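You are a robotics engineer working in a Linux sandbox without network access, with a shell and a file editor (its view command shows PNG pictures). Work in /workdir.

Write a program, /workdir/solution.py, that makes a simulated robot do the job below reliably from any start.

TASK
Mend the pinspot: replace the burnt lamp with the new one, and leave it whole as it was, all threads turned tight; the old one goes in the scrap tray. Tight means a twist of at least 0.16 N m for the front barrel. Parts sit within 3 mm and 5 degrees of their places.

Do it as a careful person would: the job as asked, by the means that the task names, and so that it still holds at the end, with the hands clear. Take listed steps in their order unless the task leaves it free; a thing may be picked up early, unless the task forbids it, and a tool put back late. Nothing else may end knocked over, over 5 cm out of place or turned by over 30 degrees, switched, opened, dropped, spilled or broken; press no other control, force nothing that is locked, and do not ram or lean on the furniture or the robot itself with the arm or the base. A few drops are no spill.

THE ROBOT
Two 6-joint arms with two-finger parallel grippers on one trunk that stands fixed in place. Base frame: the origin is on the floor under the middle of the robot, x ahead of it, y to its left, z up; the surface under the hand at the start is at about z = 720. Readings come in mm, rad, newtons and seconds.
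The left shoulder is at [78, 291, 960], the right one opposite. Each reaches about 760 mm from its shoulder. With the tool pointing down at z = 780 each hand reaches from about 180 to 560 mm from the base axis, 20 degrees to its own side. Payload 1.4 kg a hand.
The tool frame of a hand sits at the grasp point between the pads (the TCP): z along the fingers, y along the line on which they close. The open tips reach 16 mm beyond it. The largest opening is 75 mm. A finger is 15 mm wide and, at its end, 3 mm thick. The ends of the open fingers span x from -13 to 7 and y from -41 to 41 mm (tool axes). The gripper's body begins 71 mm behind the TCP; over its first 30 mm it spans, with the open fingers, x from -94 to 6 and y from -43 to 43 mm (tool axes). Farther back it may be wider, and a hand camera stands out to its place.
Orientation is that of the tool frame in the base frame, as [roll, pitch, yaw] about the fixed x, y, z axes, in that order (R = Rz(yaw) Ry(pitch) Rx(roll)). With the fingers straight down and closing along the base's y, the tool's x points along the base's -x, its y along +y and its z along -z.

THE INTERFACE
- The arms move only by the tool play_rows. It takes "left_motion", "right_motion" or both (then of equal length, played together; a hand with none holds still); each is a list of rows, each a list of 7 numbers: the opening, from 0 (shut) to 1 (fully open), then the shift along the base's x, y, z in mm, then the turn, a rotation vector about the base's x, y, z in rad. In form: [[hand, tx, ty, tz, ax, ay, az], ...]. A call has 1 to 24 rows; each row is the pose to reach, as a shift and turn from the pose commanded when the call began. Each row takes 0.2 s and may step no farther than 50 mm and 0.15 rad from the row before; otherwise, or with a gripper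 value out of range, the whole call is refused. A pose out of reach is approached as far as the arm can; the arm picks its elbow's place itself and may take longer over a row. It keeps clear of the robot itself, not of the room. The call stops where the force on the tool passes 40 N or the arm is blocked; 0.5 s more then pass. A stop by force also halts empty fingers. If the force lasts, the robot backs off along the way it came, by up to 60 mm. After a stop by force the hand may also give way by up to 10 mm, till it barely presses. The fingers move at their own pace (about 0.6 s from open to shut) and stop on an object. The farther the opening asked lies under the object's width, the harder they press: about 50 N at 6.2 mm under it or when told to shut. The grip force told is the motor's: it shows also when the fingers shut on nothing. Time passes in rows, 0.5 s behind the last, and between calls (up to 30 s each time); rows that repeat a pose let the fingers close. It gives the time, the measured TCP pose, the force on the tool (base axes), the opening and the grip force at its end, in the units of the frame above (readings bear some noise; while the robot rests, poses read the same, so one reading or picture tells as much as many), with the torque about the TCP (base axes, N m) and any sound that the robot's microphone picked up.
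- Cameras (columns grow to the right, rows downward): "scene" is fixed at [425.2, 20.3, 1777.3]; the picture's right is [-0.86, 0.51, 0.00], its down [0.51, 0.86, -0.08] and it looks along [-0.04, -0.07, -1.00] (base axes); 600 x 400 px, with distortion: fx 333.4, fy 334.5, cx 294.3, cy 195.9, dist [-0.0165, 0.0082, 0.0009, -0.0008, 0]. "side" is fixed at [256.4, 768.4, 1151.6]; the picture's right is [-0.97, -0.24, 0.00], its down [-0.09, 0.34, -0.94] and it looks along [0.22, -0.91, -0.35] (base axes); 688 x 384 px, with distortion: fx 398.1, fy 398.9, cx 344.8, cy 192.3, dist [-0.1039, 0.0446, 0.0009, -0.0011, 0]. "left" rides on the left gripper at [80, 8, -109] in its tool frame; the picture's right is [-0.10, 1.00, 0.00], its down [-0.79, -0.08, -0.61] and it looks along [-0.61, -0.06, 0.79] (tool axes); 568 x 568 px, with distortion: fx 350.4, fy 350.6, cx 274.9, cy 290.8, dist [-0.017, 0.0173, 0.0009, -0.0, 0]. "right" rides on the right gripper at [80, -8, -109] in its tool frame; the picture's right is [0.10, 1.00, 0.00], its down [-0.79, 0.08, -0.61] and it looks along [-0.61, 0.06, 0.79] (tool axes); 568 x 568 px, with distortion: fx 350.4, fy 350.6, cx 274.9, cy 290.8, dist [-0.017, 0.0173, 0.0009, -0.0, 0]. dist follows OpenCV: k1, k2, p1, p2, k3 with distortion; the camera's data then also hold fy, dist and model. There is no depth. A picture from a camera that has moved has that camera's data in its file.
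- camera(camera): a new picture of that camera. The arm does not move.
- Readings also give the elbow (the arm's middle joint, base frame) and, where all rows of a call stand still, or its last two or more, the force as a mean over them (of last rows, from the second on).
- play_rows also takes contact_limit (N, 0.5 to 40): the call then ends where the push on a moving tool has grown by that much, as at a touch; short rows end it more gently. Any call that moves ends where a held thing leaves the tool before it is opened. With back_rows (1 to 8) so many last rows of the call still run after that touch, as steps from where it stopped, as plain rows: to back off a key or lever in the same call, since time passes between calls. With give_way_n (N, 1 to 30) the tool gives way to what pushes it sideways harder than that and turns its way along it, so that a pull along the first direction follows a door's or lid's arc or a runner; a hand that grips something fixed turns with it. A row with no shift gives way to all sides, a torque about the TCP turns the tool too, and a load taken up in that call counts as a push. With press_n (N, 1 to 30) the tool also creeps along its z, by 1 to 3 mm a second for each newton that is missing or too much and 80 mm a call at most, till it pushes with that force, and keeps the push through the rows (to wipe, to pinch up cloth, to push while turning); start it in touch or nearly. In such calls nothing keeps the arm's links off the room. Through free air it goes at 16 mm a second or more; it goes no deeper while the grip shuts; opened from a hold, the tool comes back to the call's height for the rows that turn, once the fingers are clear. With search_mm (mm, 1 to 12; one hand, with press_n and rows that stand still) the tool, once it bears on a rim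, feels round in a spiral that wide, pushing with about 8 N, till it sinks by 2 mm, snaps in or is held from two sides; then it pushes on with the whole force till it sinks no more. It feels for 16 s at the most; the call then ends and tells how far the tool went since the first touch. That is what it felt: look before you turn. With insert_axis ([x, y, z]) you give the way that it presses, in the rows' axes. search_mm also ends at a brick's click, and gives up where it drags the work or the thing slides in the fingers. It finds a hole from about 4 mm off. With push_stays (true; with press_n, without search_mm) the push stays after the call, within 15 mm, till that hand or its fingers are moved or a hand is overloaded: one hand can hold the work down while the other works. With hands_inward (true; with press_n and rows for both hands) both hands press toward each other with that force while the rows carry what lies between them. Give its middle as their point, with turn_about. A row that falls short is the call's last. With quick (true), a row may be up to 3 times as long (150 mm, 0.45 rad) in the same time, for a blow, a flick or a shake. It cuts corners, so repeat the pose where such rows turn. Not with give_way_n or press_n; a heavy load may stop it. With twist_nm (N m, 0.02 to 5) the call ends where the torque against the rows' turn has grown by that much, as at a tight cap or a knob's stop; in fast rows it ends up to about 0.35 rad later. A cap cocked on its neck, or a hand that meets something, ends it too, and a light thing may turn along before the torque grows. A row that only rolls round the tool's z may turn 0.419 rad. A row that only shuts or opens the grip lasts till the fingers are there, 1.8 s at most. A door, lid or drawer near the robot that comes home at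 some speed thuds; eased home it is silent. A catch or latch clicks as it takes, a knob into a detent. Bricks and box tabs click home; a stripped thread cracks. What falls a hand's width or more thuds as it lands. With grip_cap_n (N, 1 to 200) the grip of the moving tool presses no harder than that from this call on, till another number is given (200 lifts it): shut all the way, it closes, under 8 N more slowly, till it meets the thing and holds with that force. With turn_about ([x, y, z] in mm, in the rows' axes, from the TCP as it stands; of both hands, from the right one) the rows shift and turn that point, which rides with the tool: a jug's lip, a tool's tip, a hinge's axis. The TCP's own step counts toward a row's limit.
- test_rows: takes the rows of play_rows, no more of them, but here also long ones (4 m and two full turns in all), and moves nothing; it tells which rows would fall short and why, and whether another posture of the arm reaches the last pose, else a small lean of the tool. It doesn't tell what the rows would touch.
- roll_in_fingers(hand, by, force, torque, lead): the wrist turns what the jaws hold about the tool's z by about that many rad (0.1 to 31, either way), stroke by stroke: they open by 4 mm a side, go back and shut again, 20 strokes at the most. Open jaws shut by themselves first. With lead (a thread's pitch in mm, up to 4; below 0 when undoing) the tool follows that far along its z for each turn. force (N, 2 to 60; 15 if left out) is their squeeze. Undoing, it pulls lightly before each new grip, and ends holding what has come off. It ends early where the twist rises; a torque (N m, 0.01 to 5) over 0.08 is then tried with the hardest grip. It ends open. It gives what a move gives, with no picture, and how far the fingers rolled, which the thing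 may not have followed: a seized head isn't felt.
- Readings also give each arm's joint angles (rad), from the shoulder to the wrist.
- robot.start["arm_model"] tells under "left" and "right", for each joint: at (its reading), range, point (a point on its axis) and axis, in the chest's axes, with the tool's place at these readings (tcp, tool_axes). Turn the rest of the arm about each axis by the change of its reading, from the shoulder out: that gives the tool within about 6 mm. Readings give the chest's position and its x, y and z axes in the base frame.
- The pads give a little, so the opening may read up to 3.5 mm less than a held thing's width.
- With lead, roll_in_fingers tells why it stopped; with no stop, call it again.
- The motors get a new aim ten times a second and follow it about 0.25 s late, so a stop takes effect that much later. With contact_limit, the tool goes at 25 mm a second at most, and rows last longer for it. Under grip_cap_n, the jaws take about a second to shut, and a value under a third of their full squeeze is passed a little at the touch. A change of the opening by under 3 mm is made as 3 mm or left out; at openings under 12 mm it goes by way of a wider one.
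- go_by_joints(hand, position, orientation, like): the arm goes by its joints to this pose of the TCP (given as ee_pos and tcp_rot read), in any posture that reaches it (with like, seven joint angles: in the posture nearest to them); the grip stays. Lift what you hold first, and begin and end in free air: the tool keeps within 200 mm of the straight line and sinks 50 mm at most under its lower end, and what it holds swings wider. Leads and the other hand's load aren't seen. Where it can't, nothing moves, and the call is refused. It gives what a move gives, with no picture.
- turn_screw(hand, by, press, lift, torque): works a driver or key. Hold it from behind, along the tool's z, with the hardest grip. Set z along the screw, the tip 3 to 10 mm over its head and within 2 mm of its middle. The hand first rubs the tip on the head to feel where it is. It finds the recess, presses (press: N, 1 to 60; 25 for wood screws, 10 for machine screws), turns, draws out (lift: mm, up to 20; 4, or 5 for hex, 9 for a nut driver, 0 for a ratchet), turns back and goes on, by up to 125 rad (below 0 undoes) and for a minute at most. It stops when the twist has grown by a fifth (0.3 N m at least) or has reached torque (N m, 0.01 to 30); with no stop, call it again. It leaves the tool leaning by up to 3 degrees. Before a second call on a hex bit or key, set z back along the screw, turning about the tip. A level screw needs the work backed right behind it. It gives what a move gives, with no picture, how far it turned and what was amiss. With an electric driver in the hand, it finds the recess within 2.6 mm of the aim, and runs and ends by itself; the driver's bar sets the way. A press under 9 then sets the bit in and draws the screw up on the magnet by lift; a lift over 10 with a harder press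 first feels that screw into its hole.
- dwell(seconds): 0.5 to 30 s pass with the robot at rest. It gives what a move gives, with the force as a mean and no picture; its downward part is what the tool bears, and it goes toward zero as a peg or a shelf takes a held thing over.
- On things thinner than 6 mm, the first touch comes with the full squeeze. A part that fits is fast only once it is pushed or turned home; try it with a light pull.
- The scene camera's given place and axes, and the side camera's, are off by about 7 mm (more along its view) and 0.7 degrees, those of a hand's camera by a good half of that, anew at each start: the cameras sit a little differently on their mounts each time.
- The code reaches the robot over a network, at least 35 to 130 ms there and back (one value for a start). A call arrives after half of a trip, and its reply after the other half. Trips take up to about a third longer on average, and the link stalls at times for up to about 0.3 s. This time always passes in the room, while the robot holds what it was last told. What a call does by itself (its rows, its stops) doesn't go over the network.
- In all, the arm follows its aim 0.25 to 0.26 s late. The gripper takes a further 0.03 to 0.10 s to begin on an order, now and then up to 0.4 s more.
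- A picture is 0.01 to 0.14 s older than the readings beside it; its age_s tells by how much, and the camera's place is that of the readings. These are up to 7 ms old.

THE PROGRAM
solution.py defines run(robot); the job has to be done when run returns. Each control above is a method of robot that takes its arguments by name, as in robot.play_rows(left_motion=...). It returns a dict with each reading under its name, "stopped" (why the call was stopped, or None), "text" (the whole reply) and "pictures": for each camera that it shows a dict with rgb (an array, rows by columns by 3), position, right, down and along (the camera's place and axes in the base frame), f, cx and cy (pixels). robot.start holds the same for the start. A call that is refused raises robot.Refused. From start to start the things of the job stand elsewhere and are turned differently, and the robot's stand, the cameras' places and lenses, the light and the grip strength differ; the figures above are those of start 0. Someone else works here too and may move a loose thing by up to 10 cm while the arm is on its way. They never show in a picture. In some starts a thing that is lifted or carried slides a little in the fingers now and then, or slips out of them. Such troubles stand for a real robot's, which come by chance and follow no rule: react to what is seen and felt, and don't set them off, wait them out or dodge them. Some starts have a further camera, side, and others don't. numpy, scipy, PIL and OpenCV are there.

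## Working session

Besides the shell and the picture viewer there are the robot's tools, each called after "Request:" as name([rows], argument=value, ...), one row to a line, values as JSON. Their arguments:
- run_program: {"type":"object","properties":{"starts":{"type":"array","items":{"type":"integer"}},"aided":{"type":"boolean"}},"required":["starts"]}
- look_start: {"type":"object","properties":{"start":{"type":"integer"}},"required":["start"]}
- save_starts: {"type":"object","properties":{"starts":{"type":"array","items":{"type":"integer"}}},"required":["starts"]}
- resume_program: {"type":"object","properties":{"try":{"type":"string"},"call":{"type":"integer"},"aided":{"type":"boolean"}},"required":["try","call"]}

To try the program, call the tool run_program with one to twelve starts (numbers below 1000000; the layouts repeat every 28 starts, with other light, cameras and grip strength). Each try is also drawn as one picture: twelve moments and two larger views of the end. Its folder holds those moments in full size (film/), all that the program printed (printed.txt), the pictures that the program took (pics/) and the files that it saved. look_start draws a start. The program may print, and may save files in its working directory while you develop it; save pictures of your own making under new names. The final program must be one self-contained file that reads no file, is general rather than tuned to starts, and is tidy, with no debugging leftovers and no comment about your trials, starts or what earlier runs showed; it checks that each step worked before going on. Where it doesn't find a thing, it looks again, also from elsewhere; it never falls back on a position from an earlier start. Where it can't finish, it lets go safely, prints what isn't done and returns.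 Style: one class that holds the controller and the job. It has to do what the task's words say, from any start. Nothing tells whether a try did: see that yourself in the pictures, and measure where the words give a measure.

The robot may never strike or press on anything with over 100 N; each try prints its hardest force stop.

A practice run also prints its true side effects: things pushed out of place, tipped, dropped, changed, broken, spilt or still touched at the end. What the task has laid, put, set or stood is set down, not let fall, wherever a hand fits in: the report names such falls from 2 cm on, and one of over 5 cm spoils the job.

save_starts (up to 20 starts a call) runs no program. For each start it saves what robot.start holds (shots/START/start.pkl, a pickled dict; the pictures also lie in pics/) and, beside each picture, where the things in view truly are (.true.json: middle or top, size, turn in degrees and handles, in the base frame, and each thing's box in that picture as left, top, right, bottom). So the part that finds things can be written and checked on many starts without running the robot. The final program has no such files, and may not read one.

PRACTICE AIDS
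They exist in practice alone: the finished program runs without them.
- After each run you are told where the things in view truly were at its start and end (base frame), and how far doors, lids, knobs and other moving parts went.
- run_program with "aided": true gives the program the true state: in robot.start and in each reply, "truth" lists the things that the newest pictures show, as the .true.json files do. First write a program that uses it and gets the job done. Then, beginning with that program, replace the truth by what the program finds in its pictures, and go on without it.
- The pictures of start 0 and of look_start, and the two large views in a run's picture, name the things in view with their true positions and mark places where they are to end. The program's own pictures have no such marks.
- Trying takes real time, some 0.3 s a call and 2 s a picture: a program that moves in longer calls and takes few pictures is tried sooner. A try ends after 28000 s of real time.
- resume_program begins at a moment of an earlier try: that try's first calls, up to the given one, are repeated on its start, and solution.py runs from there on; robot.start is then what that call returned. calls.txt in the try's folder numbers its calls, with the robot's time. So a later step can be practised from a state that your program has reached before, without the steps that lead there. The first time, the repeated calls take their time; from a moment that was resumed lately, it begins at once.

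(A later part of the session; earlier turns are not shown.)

View /workdir/v/side.png

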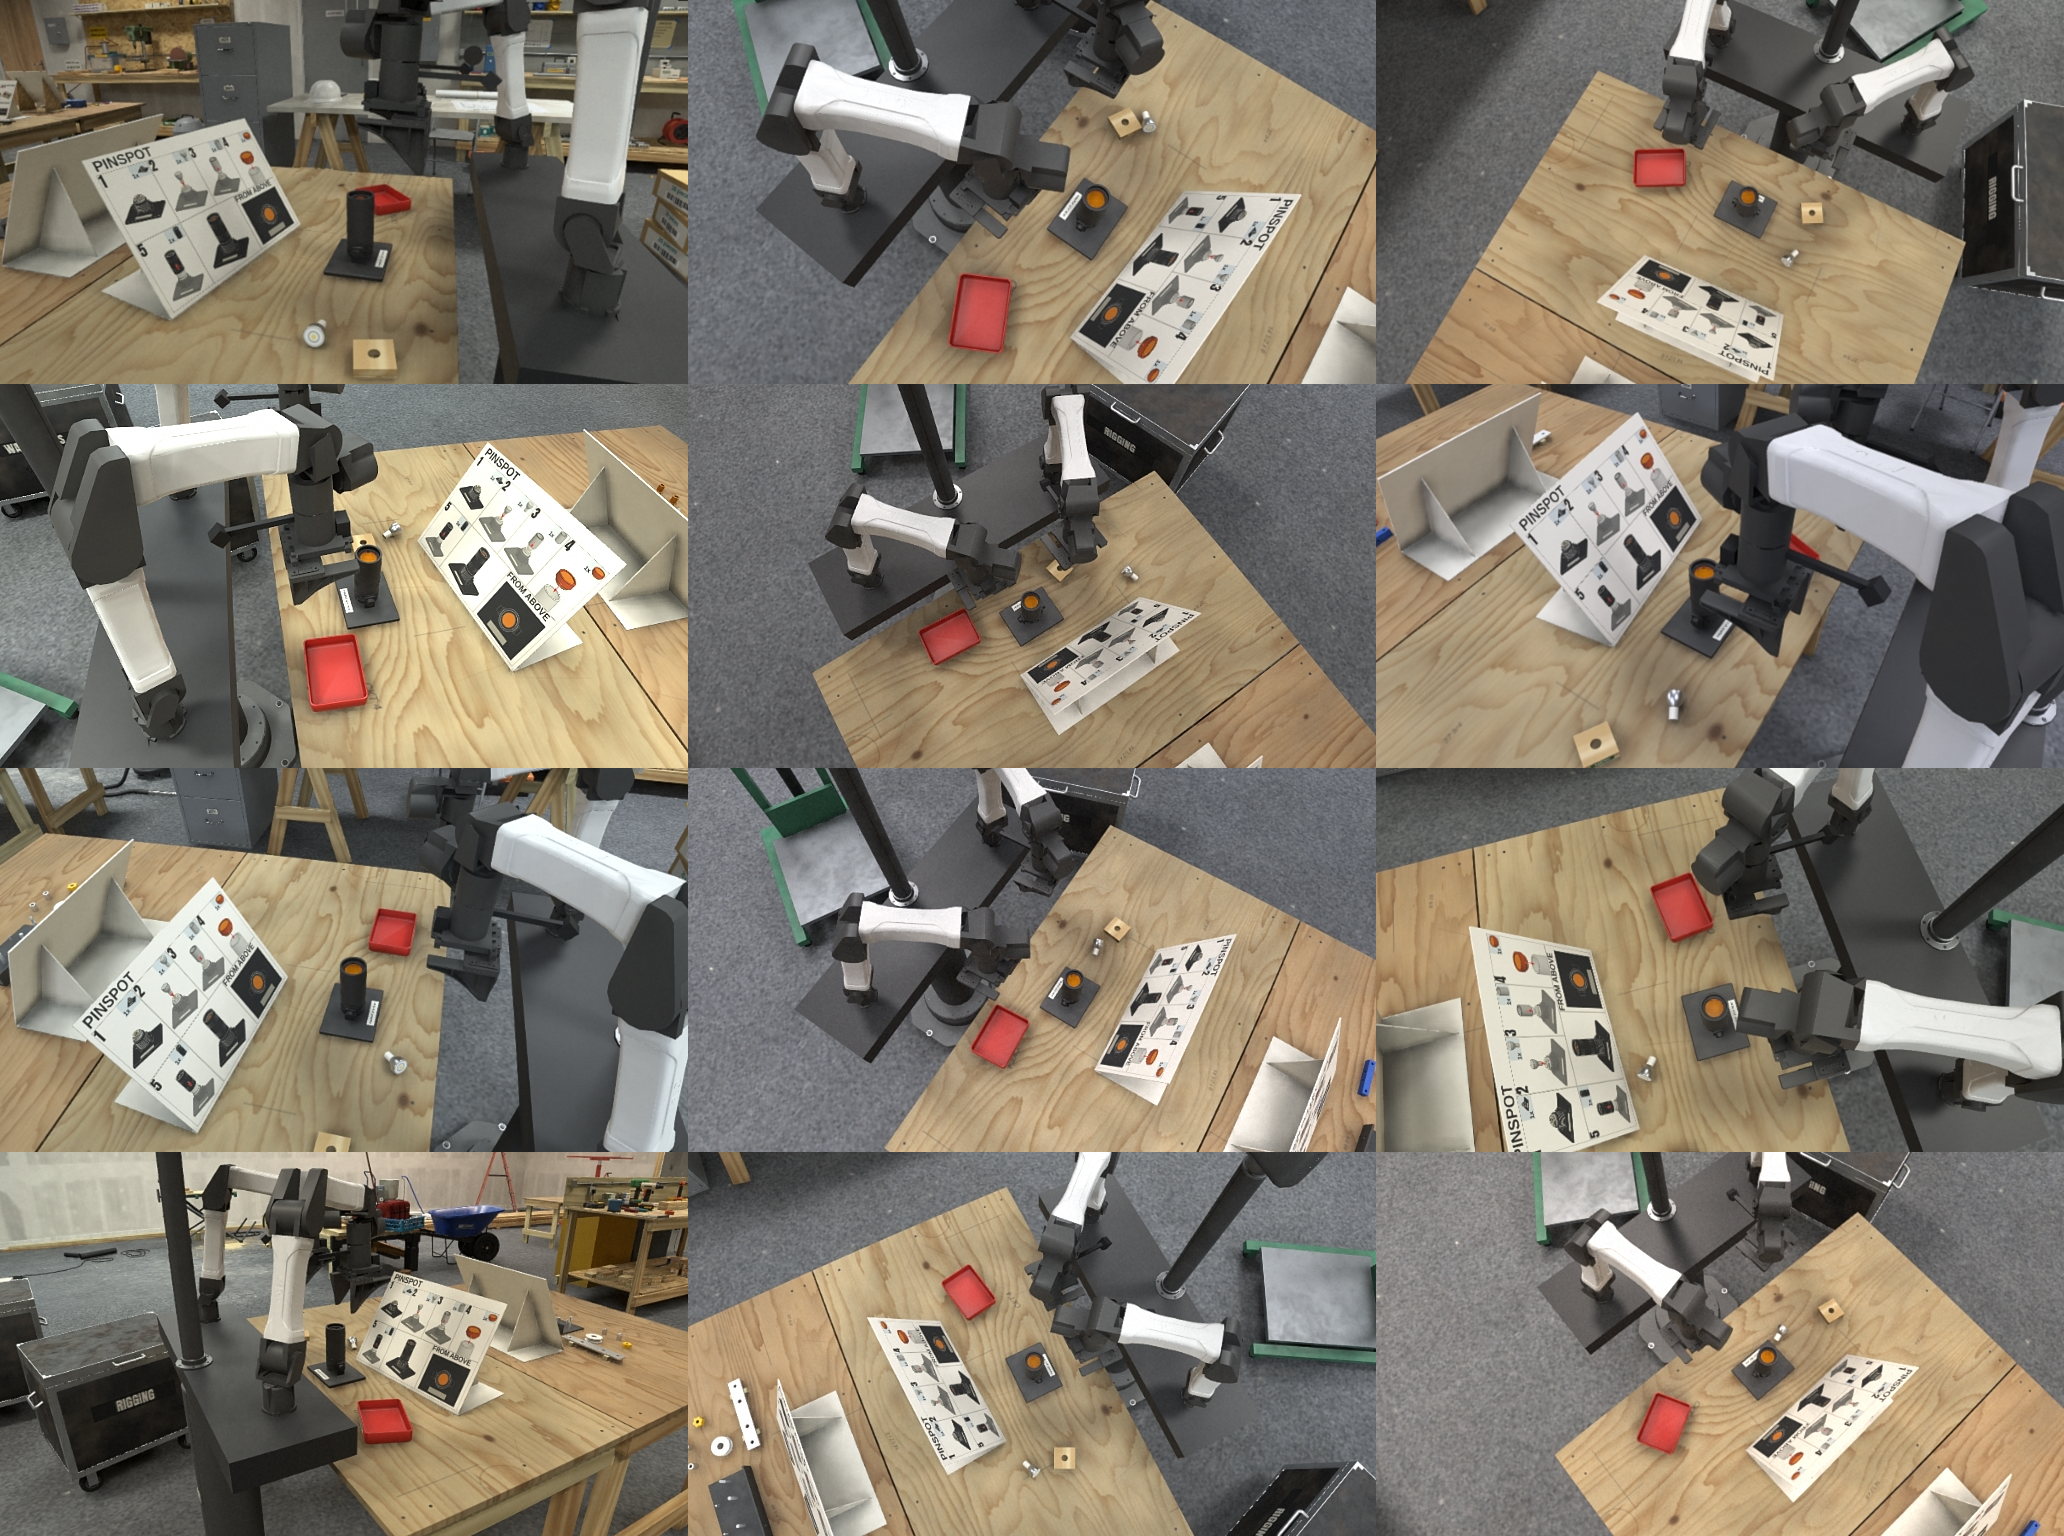

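View /workdir/v/scene.png

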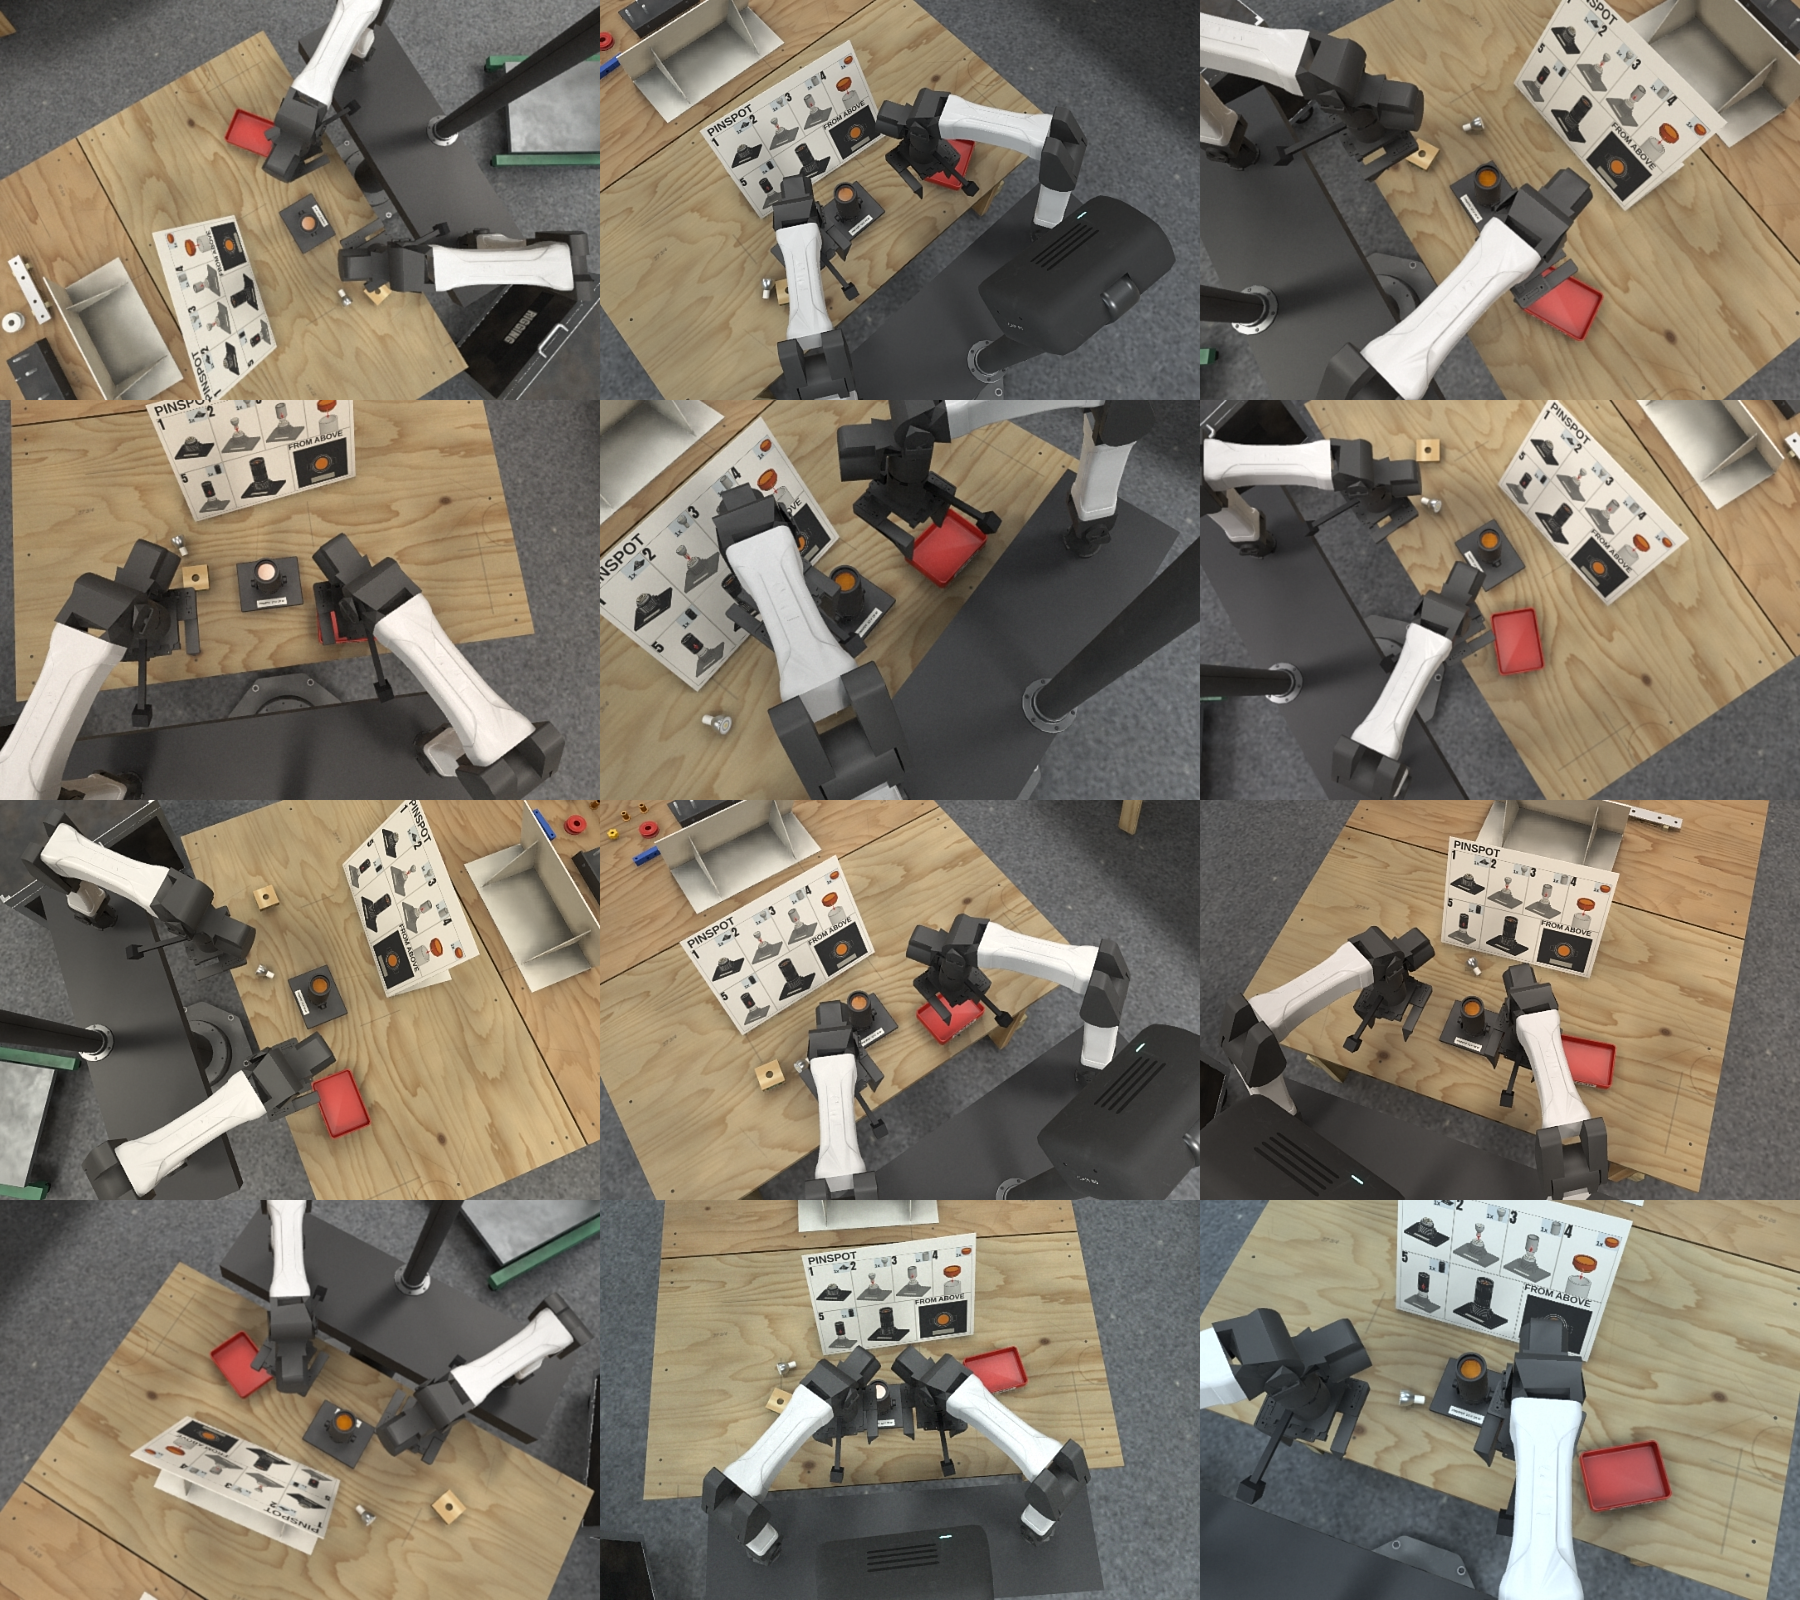

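View /workdir/v/a.png

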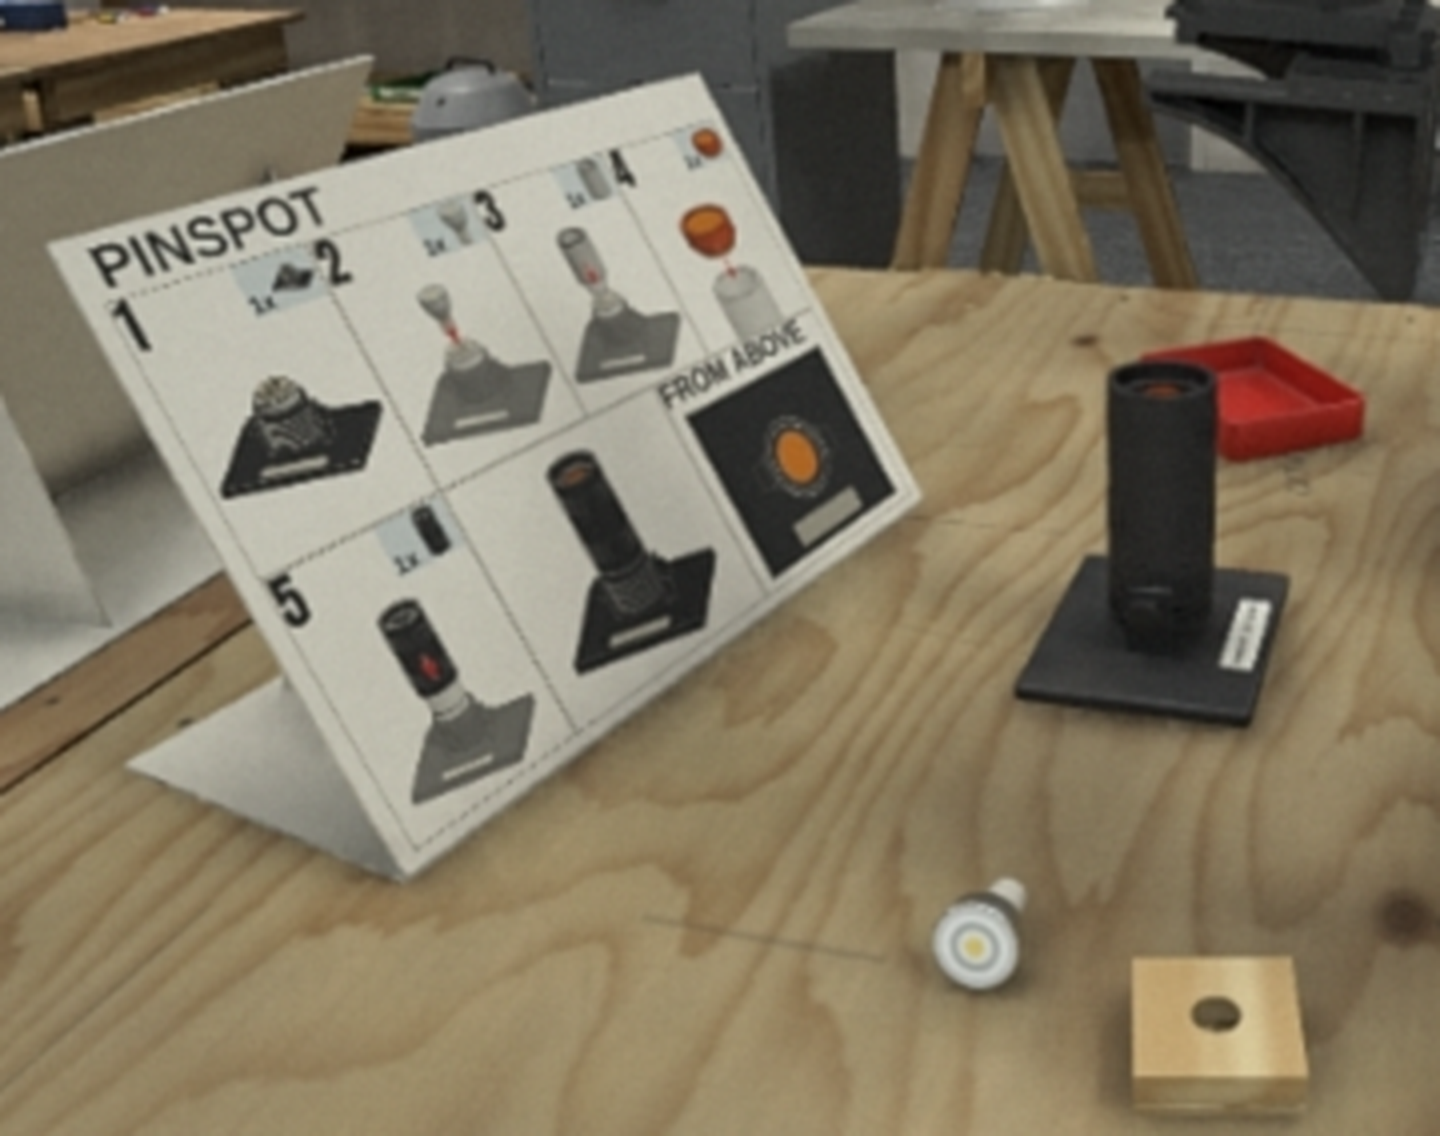

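```bash
cd /workdir; cat > solution.py <<'E'
import numpy as np, os, sys, time, pickle
from scipy.spatial.transform import Rotation as Rot

def rpy(R): return Rot.from_matrix(R).as_euler('xyz')
def mat(r): return Rot.from_euler('xyz', r).as_matrix()
DOWN=np.diag([-1.,1,-1])
class H:
    def __init__(s,robot,name):
        s.r=robot; s.n=name
        s.p=np.array(robot.start[name+'_ee_pos'],float); s.R=mat(robot.start[name+'_tcp_rot']); s.g=1.0
    def go(s,p,R,g=None,step=40,**kw):
        g=s.g if g is None else g
        p=np.array(p,float)
        dp=p-s.p; dr=Rot.from_matrix(R@s.R.T).as_rotvec()
        n=int(max(1,np.ceil(np.linalg.norm(dp)/step),np.ceil(np.linalg.norm(dr)/0.12)))
        rows=[[g,*(dp*(i+1)/n),*(dr*(i+1)/n)] for i in range(n)]
        o=s.r.play_rows(**{s.n+'_motion':[[float(x) for x in r] for r in rows]},**kw)
        s.p=p; s.R=R; s.g=g
        return o
def run(robot):
    print(os.getcwd(), os.listdir('.'), sys.version)
    print([a for a in dir(robot) if not a.startswith('_')])
    print(robot.start.keys())
    L=H(robot,'left')
    Ry=lambda a: Rot.from_euler('y',a).as_matrix()
    o=L.go([400,200,1000],Ry(-0.1)@DOWN)
    print(o['text']); print(o.keys(), o['pictures'].keys())
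    o=robot.camera(camera='left'); print(o['text']); print(o.keys())
    o=L.go([450,200,960],Ry(0.3)@DOWN); print(o['text'])
    o=robot.camera(camera='left')
    o=L.go([450,60,960],Ry(0.0)@DOWN); print(o['text'])
    o=robot.camera(camera='left')
    o=L.go([480,60,1000],Ry(-0.7)@DOWN); print(o['text'])
    o=robot.camera(camera='left')
    o=L.go([480,200,1000],Ry(-0.7)@DOWN); print(o['text'])
    o=robot.camera(camera='left')
    o=robot.test_rows(left_motion=[[1,0,0,-100,0,0,0],[1,400,0,0,0,0,0]]); print(o['text']); print(o.keys())
E
```

```text
(no output)
```

Request:
run_program(starts=[4], aided=true)

```text
start 4: the program ran to its end; ended at 7 s after 11 calls; force stops 0; side effects: none; picture: runs/003_start4/film.png
truly, at the start (base frame, mm): amber filter lens middle [355.0, 30.0, 848.0], turned -90.0 degrees; new lamp middle [411.0, 350.0, 734.0], turned 86.0 degrees; front barrel middle [355.0, 30.0, 826.0], turned -90.0 degrees; scrap tray top [283.0, -200.0, 724.0], turned -95.0 degrees; lamp block middle [280.0, 180.0, 729.0], turned -79.0 degrees; pinspot body middle [355.0, 30.0, 758.0], turned -90.0 degrees; scrap tray middle [283.0, -200.0, 736.0], turned -95.0 degrees; pinspot leaflet middle [577.0, 121.0, 853.0], turned -90.0 degrees
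truly, at the end (base frame, mm): amber filter lens middle [355.0, 30.0, 848.0], turned -90.0 degrees; new lamp middle [411.0, 350.0, 734.0], turned 86.0 degrees; front barrel middle [355.0, 30.0, 826.0], turned -90.0 degrees; scrap tray top [283.0, -200.0, 724.0], turned -95.0 degrees; pinspot leaflet middle [577.0, 121.0, 853.0], turned -90.0 degrees; pinspot body middle [355.0, 30.0, 758.0], turned -90.0 degrees; scrap tray middle [283.0, -200.0, 736.0], turned -95.0 degrees; lamp block middle [280.0, 180.0, 729.0], turned -79.0 degrees
ft_force: [-6.8, 5.6, -5.3]
left_ft_torque: [-0.09, -0.02, -0.09]
left_opening: 75.0
left_grip_force: 0.2
left_joint angles: [0.602, 0.534, 0.0, 1.107, 1.267, 1.73, 0.581]
left_elbow: [187.0, 212.9, 1187.1]
right_ee_pos: [262.2, -73.3, 989.5]
right_tcp_rot: [-3.129, -0.007, 3.142]
right_force: [-0.6, -0.2, 1.2]
right_ft_torque: [-0.01, 0.0, -0.02]
right_opening: 75.0
right_grip_force: 0.0
right_joint angles: [0.747, 0.253, 0.0, 1.503, 1.398, 1.576, 0.745]
right_elbow: [123.0, -241.9, 1215.9]
left joints allow a turn about the tool's z of: [0.698, -1.396]
chest position: [0.1, 0.0, 960.1]
chest axes: [[1.0, 0.0, 0.0], [0.0, 1.0, 0.0], [0.0, 0.0, 1.0]]
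clock: 5.3
left_ee_pos: [436.3, 59.4, 1015.8]
left_tcp_rot: [3.136, 0.812, -3.138]
left_force: [2.8, -1.4, 0.4]
left_ft_torque: [0.04, 0.03, -0.01]
left_opening: 75.0
left_grip_force: 0.0
left_joint angles: [0.702, 0.215, 0.0, 1.587, 0.667, 2.066, 0.532]
left_elbow: [118.0, 250.9, 1218.0]
left hand out of reach, approached as far as the arm can: row 5 (row 5: the arm would meet the other arm; short by 3.0 mm and 0.052 rad)
right_ee_pos: [262.0, -73.1, 989.4]
right_tcp_rot: [-3.129, -0.007, -3.14]
right_force: [-1.4, -0.3, -0.1]
right_ft_torque: [-0.03, 0.0, -0.02]
right_opening: 75.0
right_grip_force: 0.1
right_joint angles: [0.747, 0.253, 0.0, 1.503, 1.398, 1.576, 0.745]
right_elbow: [122.9, -240.9, 1215.9]
left joints allow a turn about the tool's z of: [0.0, -1.571]
chest position: [0.1, 0.0, 960.1]
chest axes: [[1.0, 0.0, 0.0], [0.0, 1.0, 0.0], [0.0, 0.0, 1.0]]
clock: 6.8
left_ee_pos: [436.1, 198.8, 1017.7]
left_tcp_rot: [3.14, 0.813, -3.138]
left_force: [1.2, -2.3, 1.0]
left_ft_torque: [0.02, 0.02, 0.1]
left_opening: 75.0
left_grip_force: 0.1
left_joint angles: [0.342, -0.08, 0.0, 1.918, 0.522, 1.82, 0.243]
left_elbow: [59.0, 300.1, 1222.8]
right_ee_pos: [262.0, -73.1, 989.5]
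right_tcp_rot: [-3.129, -0.007, -3.14]
right_force: [0.2, -0.1, 1.3]
right_ft_torque: [-0.01, 0.0, 0.02]
right_opening: 75.0
right_grip_force: 0.1
right_joint angles: [0.747, 0.253, 0.0, 1.503, 1.398, 1.576, 0.745]
right_elbow: [122.9, -240.9, 1215.9]
left joints allow a turn about the tool's z of: [2.269, -1.745]
chest position: [0.1, 0.0, 960.1]
chest axes: [[1.0, 0.0, 0.0], [0.0, 1.0, 0.0], [0.0, 0.0, 1.0]]
left hand would fall short: row 2 (row 2: the arm is stretched; short by 155.0 mm and 0.0 rad; no clear posture reaches the last pose from here)
dict_keys(['stopped', 'text', 'left hand would fall short', 'truth', 'pictures'])
```

```bash
cd /workdir; ls -R runs/003_start4 | head -60; cat runs/003_start4/calls.txt; head -c 3500 runs/003_start4/printed.txt
```

```text
runs/003_start4:
calls.txt
film
film.png
pics
printed.txt
solution.py

runs/003_start4/film:
00_0s.png
01_0s.png
02_0s.png
03_5s.png
04_5s.png
05_5s.png
06_5s.png
07_5s.png
08_5s.png
09_7s.png
10_7s.png
11_7s.png

runs/003_start4/pics:
000_left.json
000_left.png
000_right.json
000_right.png
000_scene.json
000_scene.png
000_side.json
000_side.png
002_left.json
002_left.png
004_left.json
004_left.png
006_left.json
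006_left.png
009_left.json
009_left.png
011_left.json
011_left.png
1 1.2 s play_rows
2 1.3 s camera
3 2.3 s play_rows
4 2.3 s camera
5 3.7 s play_rows
6 3.8 s camera
7 5.3 s play_rows
8 5.4 s camera
9 6.8 s play_rows
10 6.9 s camera
11 6.9 s test_rows
/workdir/runs/003_start4 ['.link', 'solution.py', 'printed.txt', 'pics'] 3.13.15 (main, Aug  5 2026, 12:25:43) [GCC 15.3.0]
['Refused', 'start']
dict_keys(['stopped', 'text', 'clock', 'left_ee_pos', 'left_tcp_rot', 'left_force', 'left_ft_torque', 'left_opening', 'left_grip_force', 'left_joint angles', 'left_elbow', 'right_ee_pos', 'right_tcp_rot', 'right_force', 'right_ft_torque', 'right_opening', 'right_grip_force', 'right_joint angles', 'right_elbow', 'chest position', 'chest axes', 'truth', 'pictures', 'arm_model'])
clock: 1.2
left_ee_pos: [401.6, 198.3, 1001.4]
left_tcp_rot: [-3.137, 0.106, -3.138]
left_force: [-7.0, 2.5, -3.5]
left_ft_torque: [-0.08, -0.01, 0.03]
left_opening: 75.0
left_grip_force: 0.0
left_joint angles: [0.267, 0.408, 0.0, 1.234, 1.396, 1.595, 0.271]
left_elbow: [180.2, 267.1, 1201.9]
right_ee_pos: [262.0, -73.1, 989.4]
right_tcp_rot: [-3.129, -0.007, -3.14]
right_force: [0.2, -0.2, 0.8]
right_ft_torque: [-0.01, 0.01, 0.01]
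right_opening: 75.0
right_grip_force: 0.0
right_joint angles: [0.747, 0.253, 0.0, 1.503, 1.398, 1.576, 0.745]
right_elbow: [123.0, -240.9, 1216.0]
left joints allow a turn about the tool's z of: [2.443, -1.745]
chest position: [0.1, 0.0, 960.1]
chest axes: [[1.0, 0.0, 0.0], [0.0, 1.0, 0.0], [0.0, 0.0, 1.0]]
dict_keys(['stopped', 'text', 'clock', 'left_ee_pos', 'left_tcp_rot', 'left_force', 'left_ft_torque', 'left_opening', 'left_grip_force', 'left_joint angles', 'left_elbow', 'right_ee_pos', 'right_tcp_rot', 'right_force', 'right_ft_torque', 'right_opening', 'right_grip_force', 'right_joint angles', 'right_elbow', "left joints allow a turn about the tool's z of", 'chest position', 'chest axes', 'truth', 'pictures']) dict_keys([])
taken
dict_keys(['stopped', 'text', 'taken', 'truth', 'pictures'])
clock: 2.3
left_ee_pos: [414.2, 199.4, 988.2]
left_tcp_rot: [3.142, -0.003, 3.14]
left_force: [-0.5, -0.2, 1.9]
left_ft_torque: [0.03, 0.08, 0.05]
left_opening: 75.0
left_grip_force: 0.1
left_joint angles: [0.248, 0.576, 0.0, 1.047, 1.522, 1.569, 0.244]
left_elbow: [219.1, 260.0, 1181.0]
left hand out of reach, approached as far as the arm can: row 2 (row 2: joint 4 at its end (1 is at the shoulder); short by 14.0 mm and 0.087 rad)
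right_ee_pos: [262.2, -73.3, 989.4]
right_tcp_rot: [-3.129, -0.007, 3.142]
right_force: [-0.3, 0.4, -0.4]
right_ft_torque: [-0.02, 0.0, 0.04]
right_opening: 75.0
right_grip_force: 0.1
right_joint angles: [0.747, 0.253, 0.0, 1.503, 1.398, 1.576, 0.745]
right_elbow: [123.0, -241.9, 1215.9]
left joints allow a turn about the tool's z of: [2.443, -1.745]
chest position: [0.1, 0.0, 960.1]
chest axes: [[1.0, 0.0, 0.0], [0.0, 1.0, 0.0], [0.0, 0.0, 1.0]]
clock: 3.7
left_ee_pos: [410.2, 62.1, 986.2]
left_tcp_rot: [3.141, 0.283, 3.14]
left_force: [-6.8, 5.6, -5.3]
left_ft_torque: [-0.09, -0.02, -0.09]
left_opening: 75.0
left_grip_force: 0.2
left_joint angles: [0.602, 0.534, 0.0, 1.107, 1.267, 1.73, 0.581]
left_elbow: [187.0, 212.9, 1187.1]
right_ee_pos: [262.2, -73.3, 989.5]
right_tcp_rot: [-3.129, -0.007, 3.142]
right_force: [-0.6, -0.2, 1.2]
right_ft_torque: [-0.01, 0.0, -0.02]
right_opening: 75.0
right_grip_force: 0.0
right_joint angles: [0.747, 0.253, 0.0, 1.503, 1.398, 1.576, 0.745]
right_elbow: [123.0, -241.9, 1215.9]
left joints allow a turn about the tool's z of: [0.698, -1.396]
chest position: [0.1, 0.0, 960.1]
chest axes: [[1.0, 0.0, 0.0], [0.0, 1.0, 0.0], [0.0, 0.0, 1.0]]
clock: 5.3
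left_ee_pos: [436.3, 59.4, 1015.8]
left_tcp_rot: [3.136, 0.812, -3.138]
left_force: [2.8, -1.
```

```bash
cd /workdir; cat > mont.py <<'E'
import sys
from PIL import Image
def mont(files,out,cols=3,rot=False,scale=1.0,crop=None):
    ims=[Image.open(f).convert('RGB') for f in files]
    if crop: ims=[m.crop(crop) for m in ims]
    if rot: ims=[m.rotate(180) for m in ims]
    if scale!=1: ims=[m.resize((int(m.width*scale),int(m.height*scale)),Image.LANCZOS) for m in ims]
    W=max(m.width for m in ims);H=max(m.height for m in ims)
    cols=min(cols,len(ims)); rows=(len(ims)+cols-1)//cols
    o=Image.new('RGB',(W*cols,H*rows))
    for i,m in enumerate(ims): o.paste(m,((i%cols)*W,(i//cols)*H))
    o.save(out)
if __name__=='__main__':
    import argparse
    a=argparse.ArgumentParser(); a.add_argument('files',nargs='+'); a.add_argument('-o',default='v/a.png'); a.add_argument('-c',type=int,default=3); a.add_argument('-r',action='store_true'); a.add_argument('-s',type=float,default=1); a.add_argument('--crop',type=int,nargs=4)
    a=a.parse_args(); mont(a.files,a.o,a.c,a.r,a.s,a.crop)
E
python3 mont.py runs/003_start4/pics/0{02,06,09,11}_left.png -c 2 -r -s 1.2
```

```text
(no output)
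```

View /workdir/v/a.png

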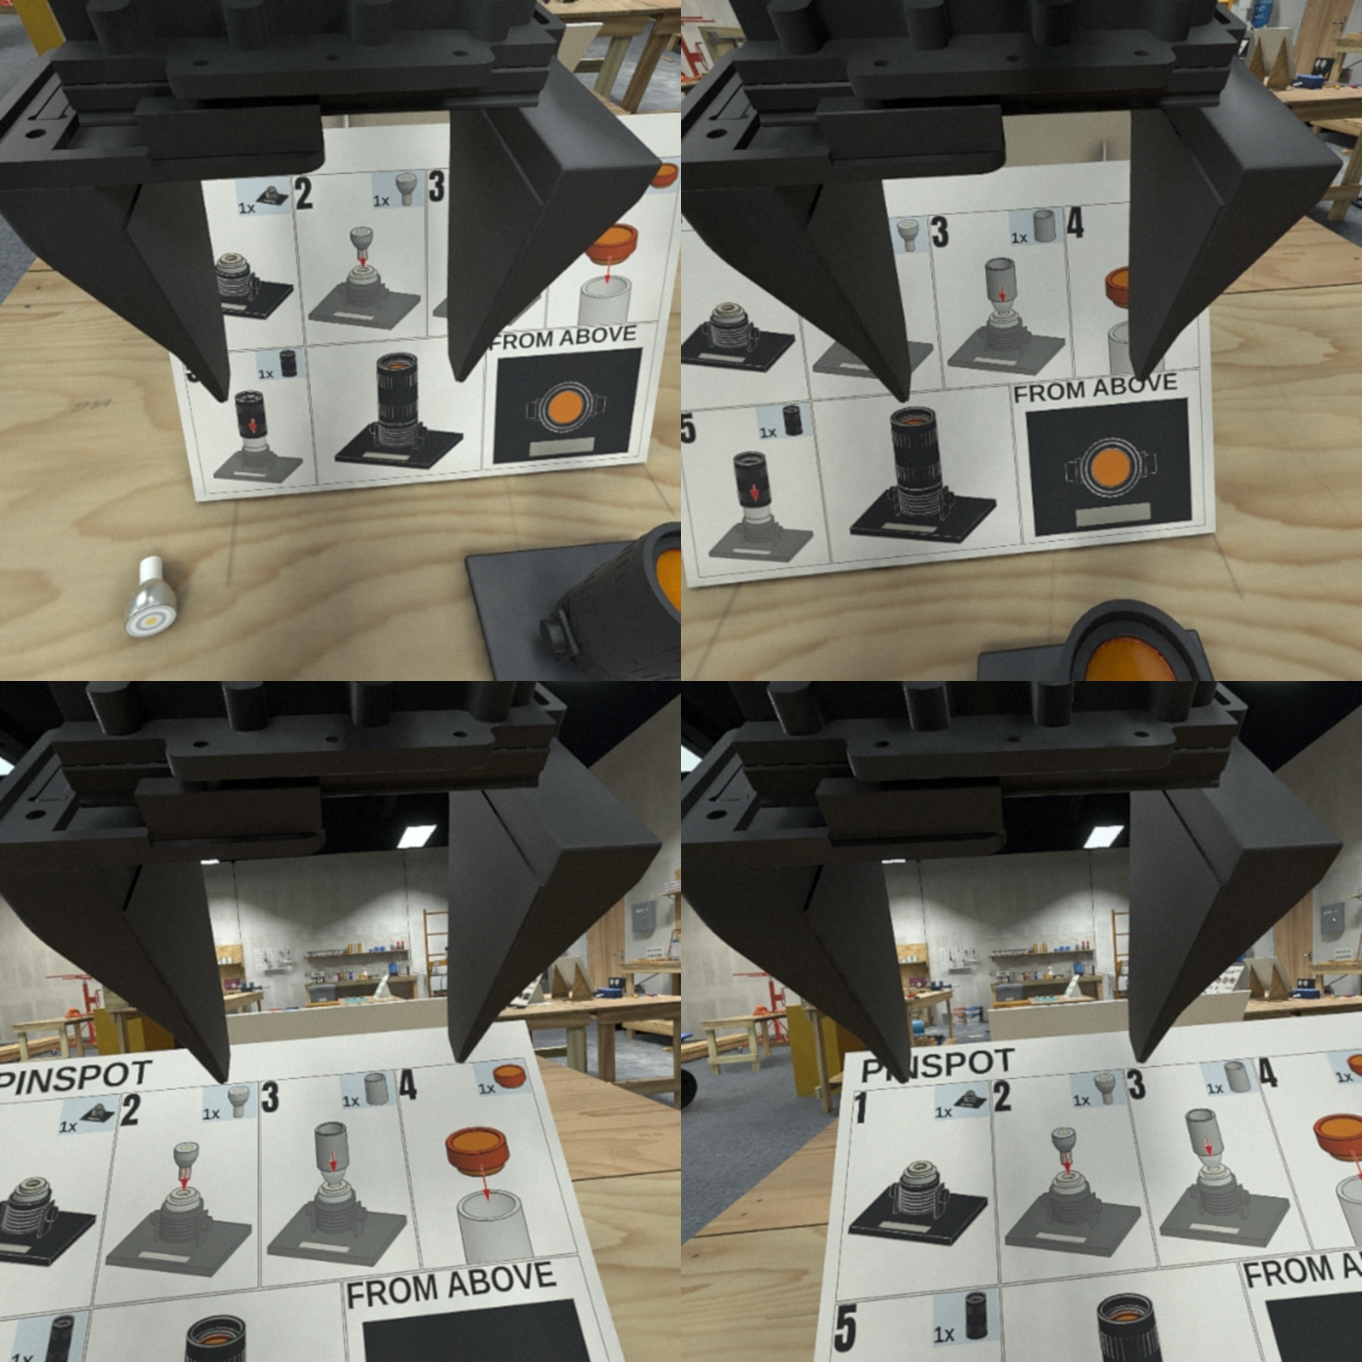

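```bash
cd /workdir; cat > kin.py <<'E'
import numpy as np
from scipy.spatial.transform import Rotation as Rot
def rotv(v):
    v=np.asarray(v,float); a=np.linalg.norm(v)
    if a<1e-12: return np.eye(3)
    k=v/a; K=np.array([[0,-k[2],k[1]],[k[2],0,-k[0]],[-k[1],k[0],0]])
    return np.eye(3)+np.sin(a)*K+(1-np.cos(a))*K@K
def logr(R): return Rot.from_matrix(R).as_rotvec()
def mat(r): return Rot.from_euler('xyz', r).as_matrix()
def Rz(a): return rotv([0,0,a])
def Ry(a): return rotv([0,a,0])
DOWN=np.diag([-1.,1,-1])
IDX=[0,1,3,4,5,6]
class Arm:
    def __init__(s,start,name):
        m=start['arm_model'][name]; c=np.array([0,0,960.])
        s.q0=np.array(m['at'])[IDX]; s.lim=np.array(m['range'])[IDX]
        s.pt=np.array(m['point'])[IDX]+c; s.ax=np.array(m['axis'])[IDX]; s.ax/=np.linalg.norm(s.ax,axis=1)[:,None]
        s.tcp=np.array(m['tcp'])+c; s.R0=Rot.from_matrix(np.array(m['tool_axes']).T).as_matrix()
    def fk(s,q,full=False):
        R=np.eye(3); t=np.zeros(3); P=[];A=[]
        for i in range(6):
            P.append(R@s.pt[i]+t); A.append(R@s.ax[i])
            r=rotv(s.ax[i]*(q[i]-s.q0[i])); t=t+R@(s.pt[i]-r@s.pt[i]); R=R@r
        p=R@s.tcp+t
        if full: return p,R@s.R0,np.array(P),np.array(A)
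        return p,R@s.R0
    def jac(s,q):
        p,R,P,A=s.fk(q,True)
        return np.vstack([np.cross(A,p-P).T,A.T])
    def ik(s,p,R,q=None):
        q=s.q0.copy() if q is None else np.array(q,float)
        for it in range(60):
            pp,RR,P,A=s.fk(q,True)
            e=np.r_[(p-pp)/200,logr(R@RR.T)]
            if np.linalg.norm(e)<1e-5: return q
            J=np.vstack([np.cross(A,pp-P).T/200,A.T])
            d=np.linalg.solve(J.T@J+1e-4*np.eye(6),J.T@e)
            q=q+d*min(1,0.4/np.abs(d).max())
            q[2]=max(q[2],0.02)
        return None
    def margin(s,q):
        if q is None: return -9
        return np.minimum(q-s.lim[:,0],s.lim[:,1]-q).min()
def grip_R(az,pitch,flip=False):
    """tool leaning by pitch towards azimuth az; camera on the near side unless flip"""
    R=Rz(az)@Ry(-pitch)@DOWN
    return R@Rz(np.pi) if flip else R
E
cat > t1.py <<'E'
import pickle,numpy as np
from kin import *
np.set_printoptions(precision=2,suppress=True,linewidth=160)
d=pickle.load(open('shots/0/start.pkl','rb'))
for n in ['left','right']:
    A=Arm(d,n)
    q=np.array([0,0,0,0,np.pi/2,0]); p,R,P,X=A.fk(q,True); print(p,R,P,X,sep='\n')
A=Arm(d,'left')
print(A.fk([0.342,-0.08,1.918,0.522,1.82,0.243])[0])
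for xy in [(505,30),(455,30),(355,30)]:
  for z in [810,860,950]:
    print(xy,z)
    for pitch in [0,15,30,45,60,75]:
        s=''
        for az in range(-180,180,10):
            ok=[A.margin(A.ik(np.array([*xy,z]),grip_R(np.radians(az),np.radians(pitch),f)))>0.05 for f in (0,1)]
            s+='.nfB'[ok[0]+2*ok[1]]
        print('  ',pitch,'\t',s)
E
python3 t1.py
```

```text
[  64.12  300.01 1709.19]
[[ 1. -0.  0.]
 [ 0.  1. -0.]
 [-0.  0.  1.]]
[[  60.    300.    919.1 ]
 [  79.95  300.    960.  ]
 [  80.08  299.95 1224.02]
 [  20.14  299.98 1468.95]
 [ -19.36  300.02 1542.95]
 [  20.13  299.96 1578.18]]
[[ 0.  0. -1.]
 [-0.  1.  0.]
 [-0.  1. -0.]
 [-0.  1. -0.]
 [-1. -0.  0.]
 [-0.  0. -1.]]
[  63.98 -300.02 1709.29]
[[ 1.  0.  0.]
 [-0.  1. -0.]
 [-0.  0.  1.]]
[[  60.   -300.    919.1 ]
 [  79.95 -299.99  960.  ]
 [  80.   -300.03 1224.  ]
 [  19.99 -299.96 1469.01]
 [ -19.49 -300.01 1542.98]
 [  20.02 -299.99 1578.31]]
[[ 0.  0.  1.]
 [ 0.  1.  0.]
 [ 0.  1. -0.]
 [ 0.  1.  0.]
 [ 1. -0. -0.]
 [ 0. -0.  1.]]
[ 436.03  198.81 1017.52]
(505, 30) 810
   0 	 ...nnnBff............fffBnn.........
   15 	 .....nBBBBnnnnnnnnnnnBBBnn..........
   30 	 ......nBBBnnnnnnnnnnnBBB............
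   45 	 .......BBBnnnnnnnnnnnBBB............
   60 	 .......BBBnnnnnnnnnnnBnn............
   75 	 ........BnnnnnnnnnnnnnB.............
(505, 30) 860
   0 	 ...nn...f............ff...n.........
   15 	 .......fBBnnnnnnnnnnnBBf............
   30 	 .......BBBnnnnnnnnnnnBBB............
   45 	 .......BBBnnnnnnnnnnnBBB............
   60 	 .......BBBnnnnnnnnnnnBn.............
   75 	 ........BnnnnnnnnnnnnnB.............
(505, 30) 950
   0 	 ....................................
   15 	 .........f...........f..............
   30 	 ........fBnnnnnnnnnnnf..............
   45 	 ........BBnnnnnnnnnnnB..............
   60 	 ........BBnnnnnnnnnnnBn.............
   75 	 ........Bnnnnnnnnnnnnnn.............
(455, 30) 810
   0 	 fffBBBBBBnnnnnnnnnnnnBBBBBBfffffffff
   15 	 ....BBBBBnnnnnnnnnnnnBBBBB..........
   30 	 ....nBBBBBnnnnnnnnnnBBBBBn..........
   45 	 .....nBBBBnnnnnnnnnnnBBBn...........
   60 	 ......BBBnnnnnnnnnnnnBBn............
   75 	 .......BBnnnnnnnnnnnnBn.............
(455, 30) 860
   0 	 .ffBBBBBBnn........nnBBBBBBff.......
   15 	 ....nBBBBnnnnnnnnnnnnBBBBn..........
   30 	 .....nBBBBnnnnnnnnnnBBBBB...........
   45 	 ......BBBBnnnnnnnnnnnBBB............
   60 	 .......BBnnnnnnnnnnnnBBn............
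   75 	 .......BBnnnnnnnnnnnnBn.............
(455, 30) 950
   0 	 ....................................
   15 	 .......ffnnnnnnnnnnnnff.............
   30 	 .......BBBnnnnnnnnnnBBB.............
   45 	 .......BBBnnnnnnnnnnnBB.............
   60 	 .......BBnnnnnnnnnnnnBn.............
   75 	 .......fBnnnnnnnnnnnnBB.............
(355, 30) 810
   0 	 ffBBBBBBnnnnnnnnnnnnBBBBBBffffffffff
   15 	 fffBBBBBBnnnnnnnnnnnBBBBBBffffffffff
   30 	 ..ffBBBBBnnnnnnnnnnBBBBBBff.........
   45 	 ....fBBBBnnnnnnnnnnBBBBBf...........
   60 	 .....fBBBnnnnnnnnnnnBBBf............
   75 	 ......fBnnnnn...nnnnBBf.............
(355, 30) 860
   0 	 ffBBBBBBnnnnnnnnnnnnBBBBBBffffffffff
   15 	 fffBBBBBBnnnnnnnnnnnBBBBBBfff......f
   30 	 ...fBBBBBnnnnnnnnnnBBBBBBf..........
   45 	 ....fBBBBnnnnnnnnnnBBBBB............
   60 	 .....fBBBnnnnnnnnnnnBBB.............
   75 	 ......fBnnnnnnnnnnnnBB..............
(355, 30) 950
   0 	 ffBBBBBBnnnnnnnnnnnnBBBBBBffffffffff
   15 	 ...nBBBBBnnnnnnnnnnnBBBBBn..........
   30 	 .....BBBBnnnnnnnnnnBBBBB............
   45 	 .....BBBBnnnnnnnnnnBBBB.............
   60 	 ......BBBnnnnnnnnnnnBBf.............
   75 	 .......BnnnnnnnnnnnnBB..............
```

```bash
cd /workdir; cat > dev.py <<'E'
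import numpy as np, pickle, os, sys
from kin import *
np.set_printoptions(precision=2,suppress=True,linewidth=170)
class Dev:
    def __init__(s,robot):
        s.r=robot; s.last=robot.start; s.log=[]; s.n=0
        st=robot.start
        if 'arm_model' not in st: st=pickle.load(open('/workdir/shots/0/start.pkl','rb'))
        s.arm={h:Arm(st,h) for h in ('left','right')}
        s.g={h:1.0 if s.last[h+'_opening']>74 else 0.0 for h in s.arm}
        s.truth={}
        s.note(robot.start,'start')
    def note(s,o,tag):
        if 'left_ee_pos' in o: s.last=o
        for t in o.get('truth',[]) or []:
            if 'centre' in t: s.truth[t['name']]=t
        s.log.append((tag,{k:v for k,v in s.last.items() if k not in('pictures','text')},o.get('pictures'),o.get('truth')))
        return o
    def save(s): pickle.dump(s.log,open('log.pkl','wb'))
    def pose(s,h): return np.array(s.last[h+'_ee_pos'],float),mat(s.last[h+'_tcp_rot'])
    def q(s,h): return np.array(s.last[h+'_joint angles'])[IDX]
    def show(s,h,tag=''):
        o=s.last
        print(f"{tag:10s} t{o['clock']:.1f} p{np.array(o[h+'_ee_pos'])} r{np.degrees(logr(s.pose(h)[1]@DOWN.T))} F{np.array(o[h+'_force'])} T{np.array(o[h+'_ft_torque'])} o{o[h+'_opening']} g{o[h+'_grip_force']}",o['stopped'] or '',s.extra(o))
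    def extra(s,o):
        return ' | '.join(l for l in o['text'].split('\n') if not any(l.startswith(k) for k in('clock','left_','right_','chest','left joints allow','right joints allow')))
    def rows(s,h,rows,**kw):
        return s.note(s.r.play_rows(**{h+'_motion':[[float(x) for x in r] for r in rows]},**kw),'move')
    def rel(s,h,dp,dr=(0,0,0),g=None,step=35,astep=0.12,hold=0,**kw):
        if g is not None: s.g[h]=g
        dp=np.array(dp,float); dr=np.array(dr,float)
        n=int(max(1,np.ceil(np.linalg.norm(dp)/step),np.ceil(np.linalg.norm(dr)/astep)))
        m=int(np.ceil(n/(24-hold))); n=int(np.ceil(n/m))
        for k in range(m):
            o=s.rows(h,[[s.g[h],*(dp/m*min(i+1,n)/n),*(dr/m*min(i+1,n)/n)] for i in range(n+hold)],**kw)
            if o['stopped']: break
        return o
    def go(s,h,p,R,g=None,fix=0,**kw):
        for i in range(fix+1):
            p0,R0=s.pose(h)
            o=s.rel(h,np.array(p)-p0,logr(R@R0.T),g,**kw)
        return o
    def grip(s,h,g,**kw):
        s.g[h]=g
        return s.rows(h,[[g,0,0,0,0,0,0]],**kw)
    def cam(s,c): return s.note(s.r.camera(camera=c),'cam')['pictures'][c]
    def tr(s,*names):
        for n in names:
            t=s.truth.get(n)
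            if t: print('     truth',n,t['centre'],t['size'],'yaw',t['yaw'],'tilt',t['tilt'])
E
cat > solution.py <<'E'
import sys; sys.path.insert(0,'/workdir')
from dev import *
r=np.radians
def run(robot):
    D=Dev(robot)
    c=np.array(D.truth['front barrel']['centre'])
    D.go('right',[250,-330,950],grip_R(0,0)); D.show('right')
    h='left'
    for az,pitch,back,z in [(-40,0,60,930),(-40,0,90,850),(-40,15,60,900),(-40,30,80,850),(-40,30,0,920),(-90,30,80,850),(-90,15,60,900),(-90,0,80,900),(20,0,80,900),(20,15,80,900),(20,30,80,850),(-40,30,80,850),(-40,45,120,820),(-40,0,120,900),(-40,-20,120,900)]:
        p=np.array([c[0]-back*np.cos(r(az)),c[1]-back*np.sin(r(az)),z])
        p0,R0=D.pose(h)
        if p0[2]<900 and abs(az-laz)>1: D.rel(h,[0,0,60])
        laz=az
        R=grip_R(r(az),r(pitch))
        D.go(h,p,R); D.show(h,f'{az} {pitch}'); print('    err',D.pose(h)[0]-p,np.degrees(logr(D.pose(h)[1]@R.T)))
        D.cam(h)
    D.save()
E
```

```text
(no output)
```

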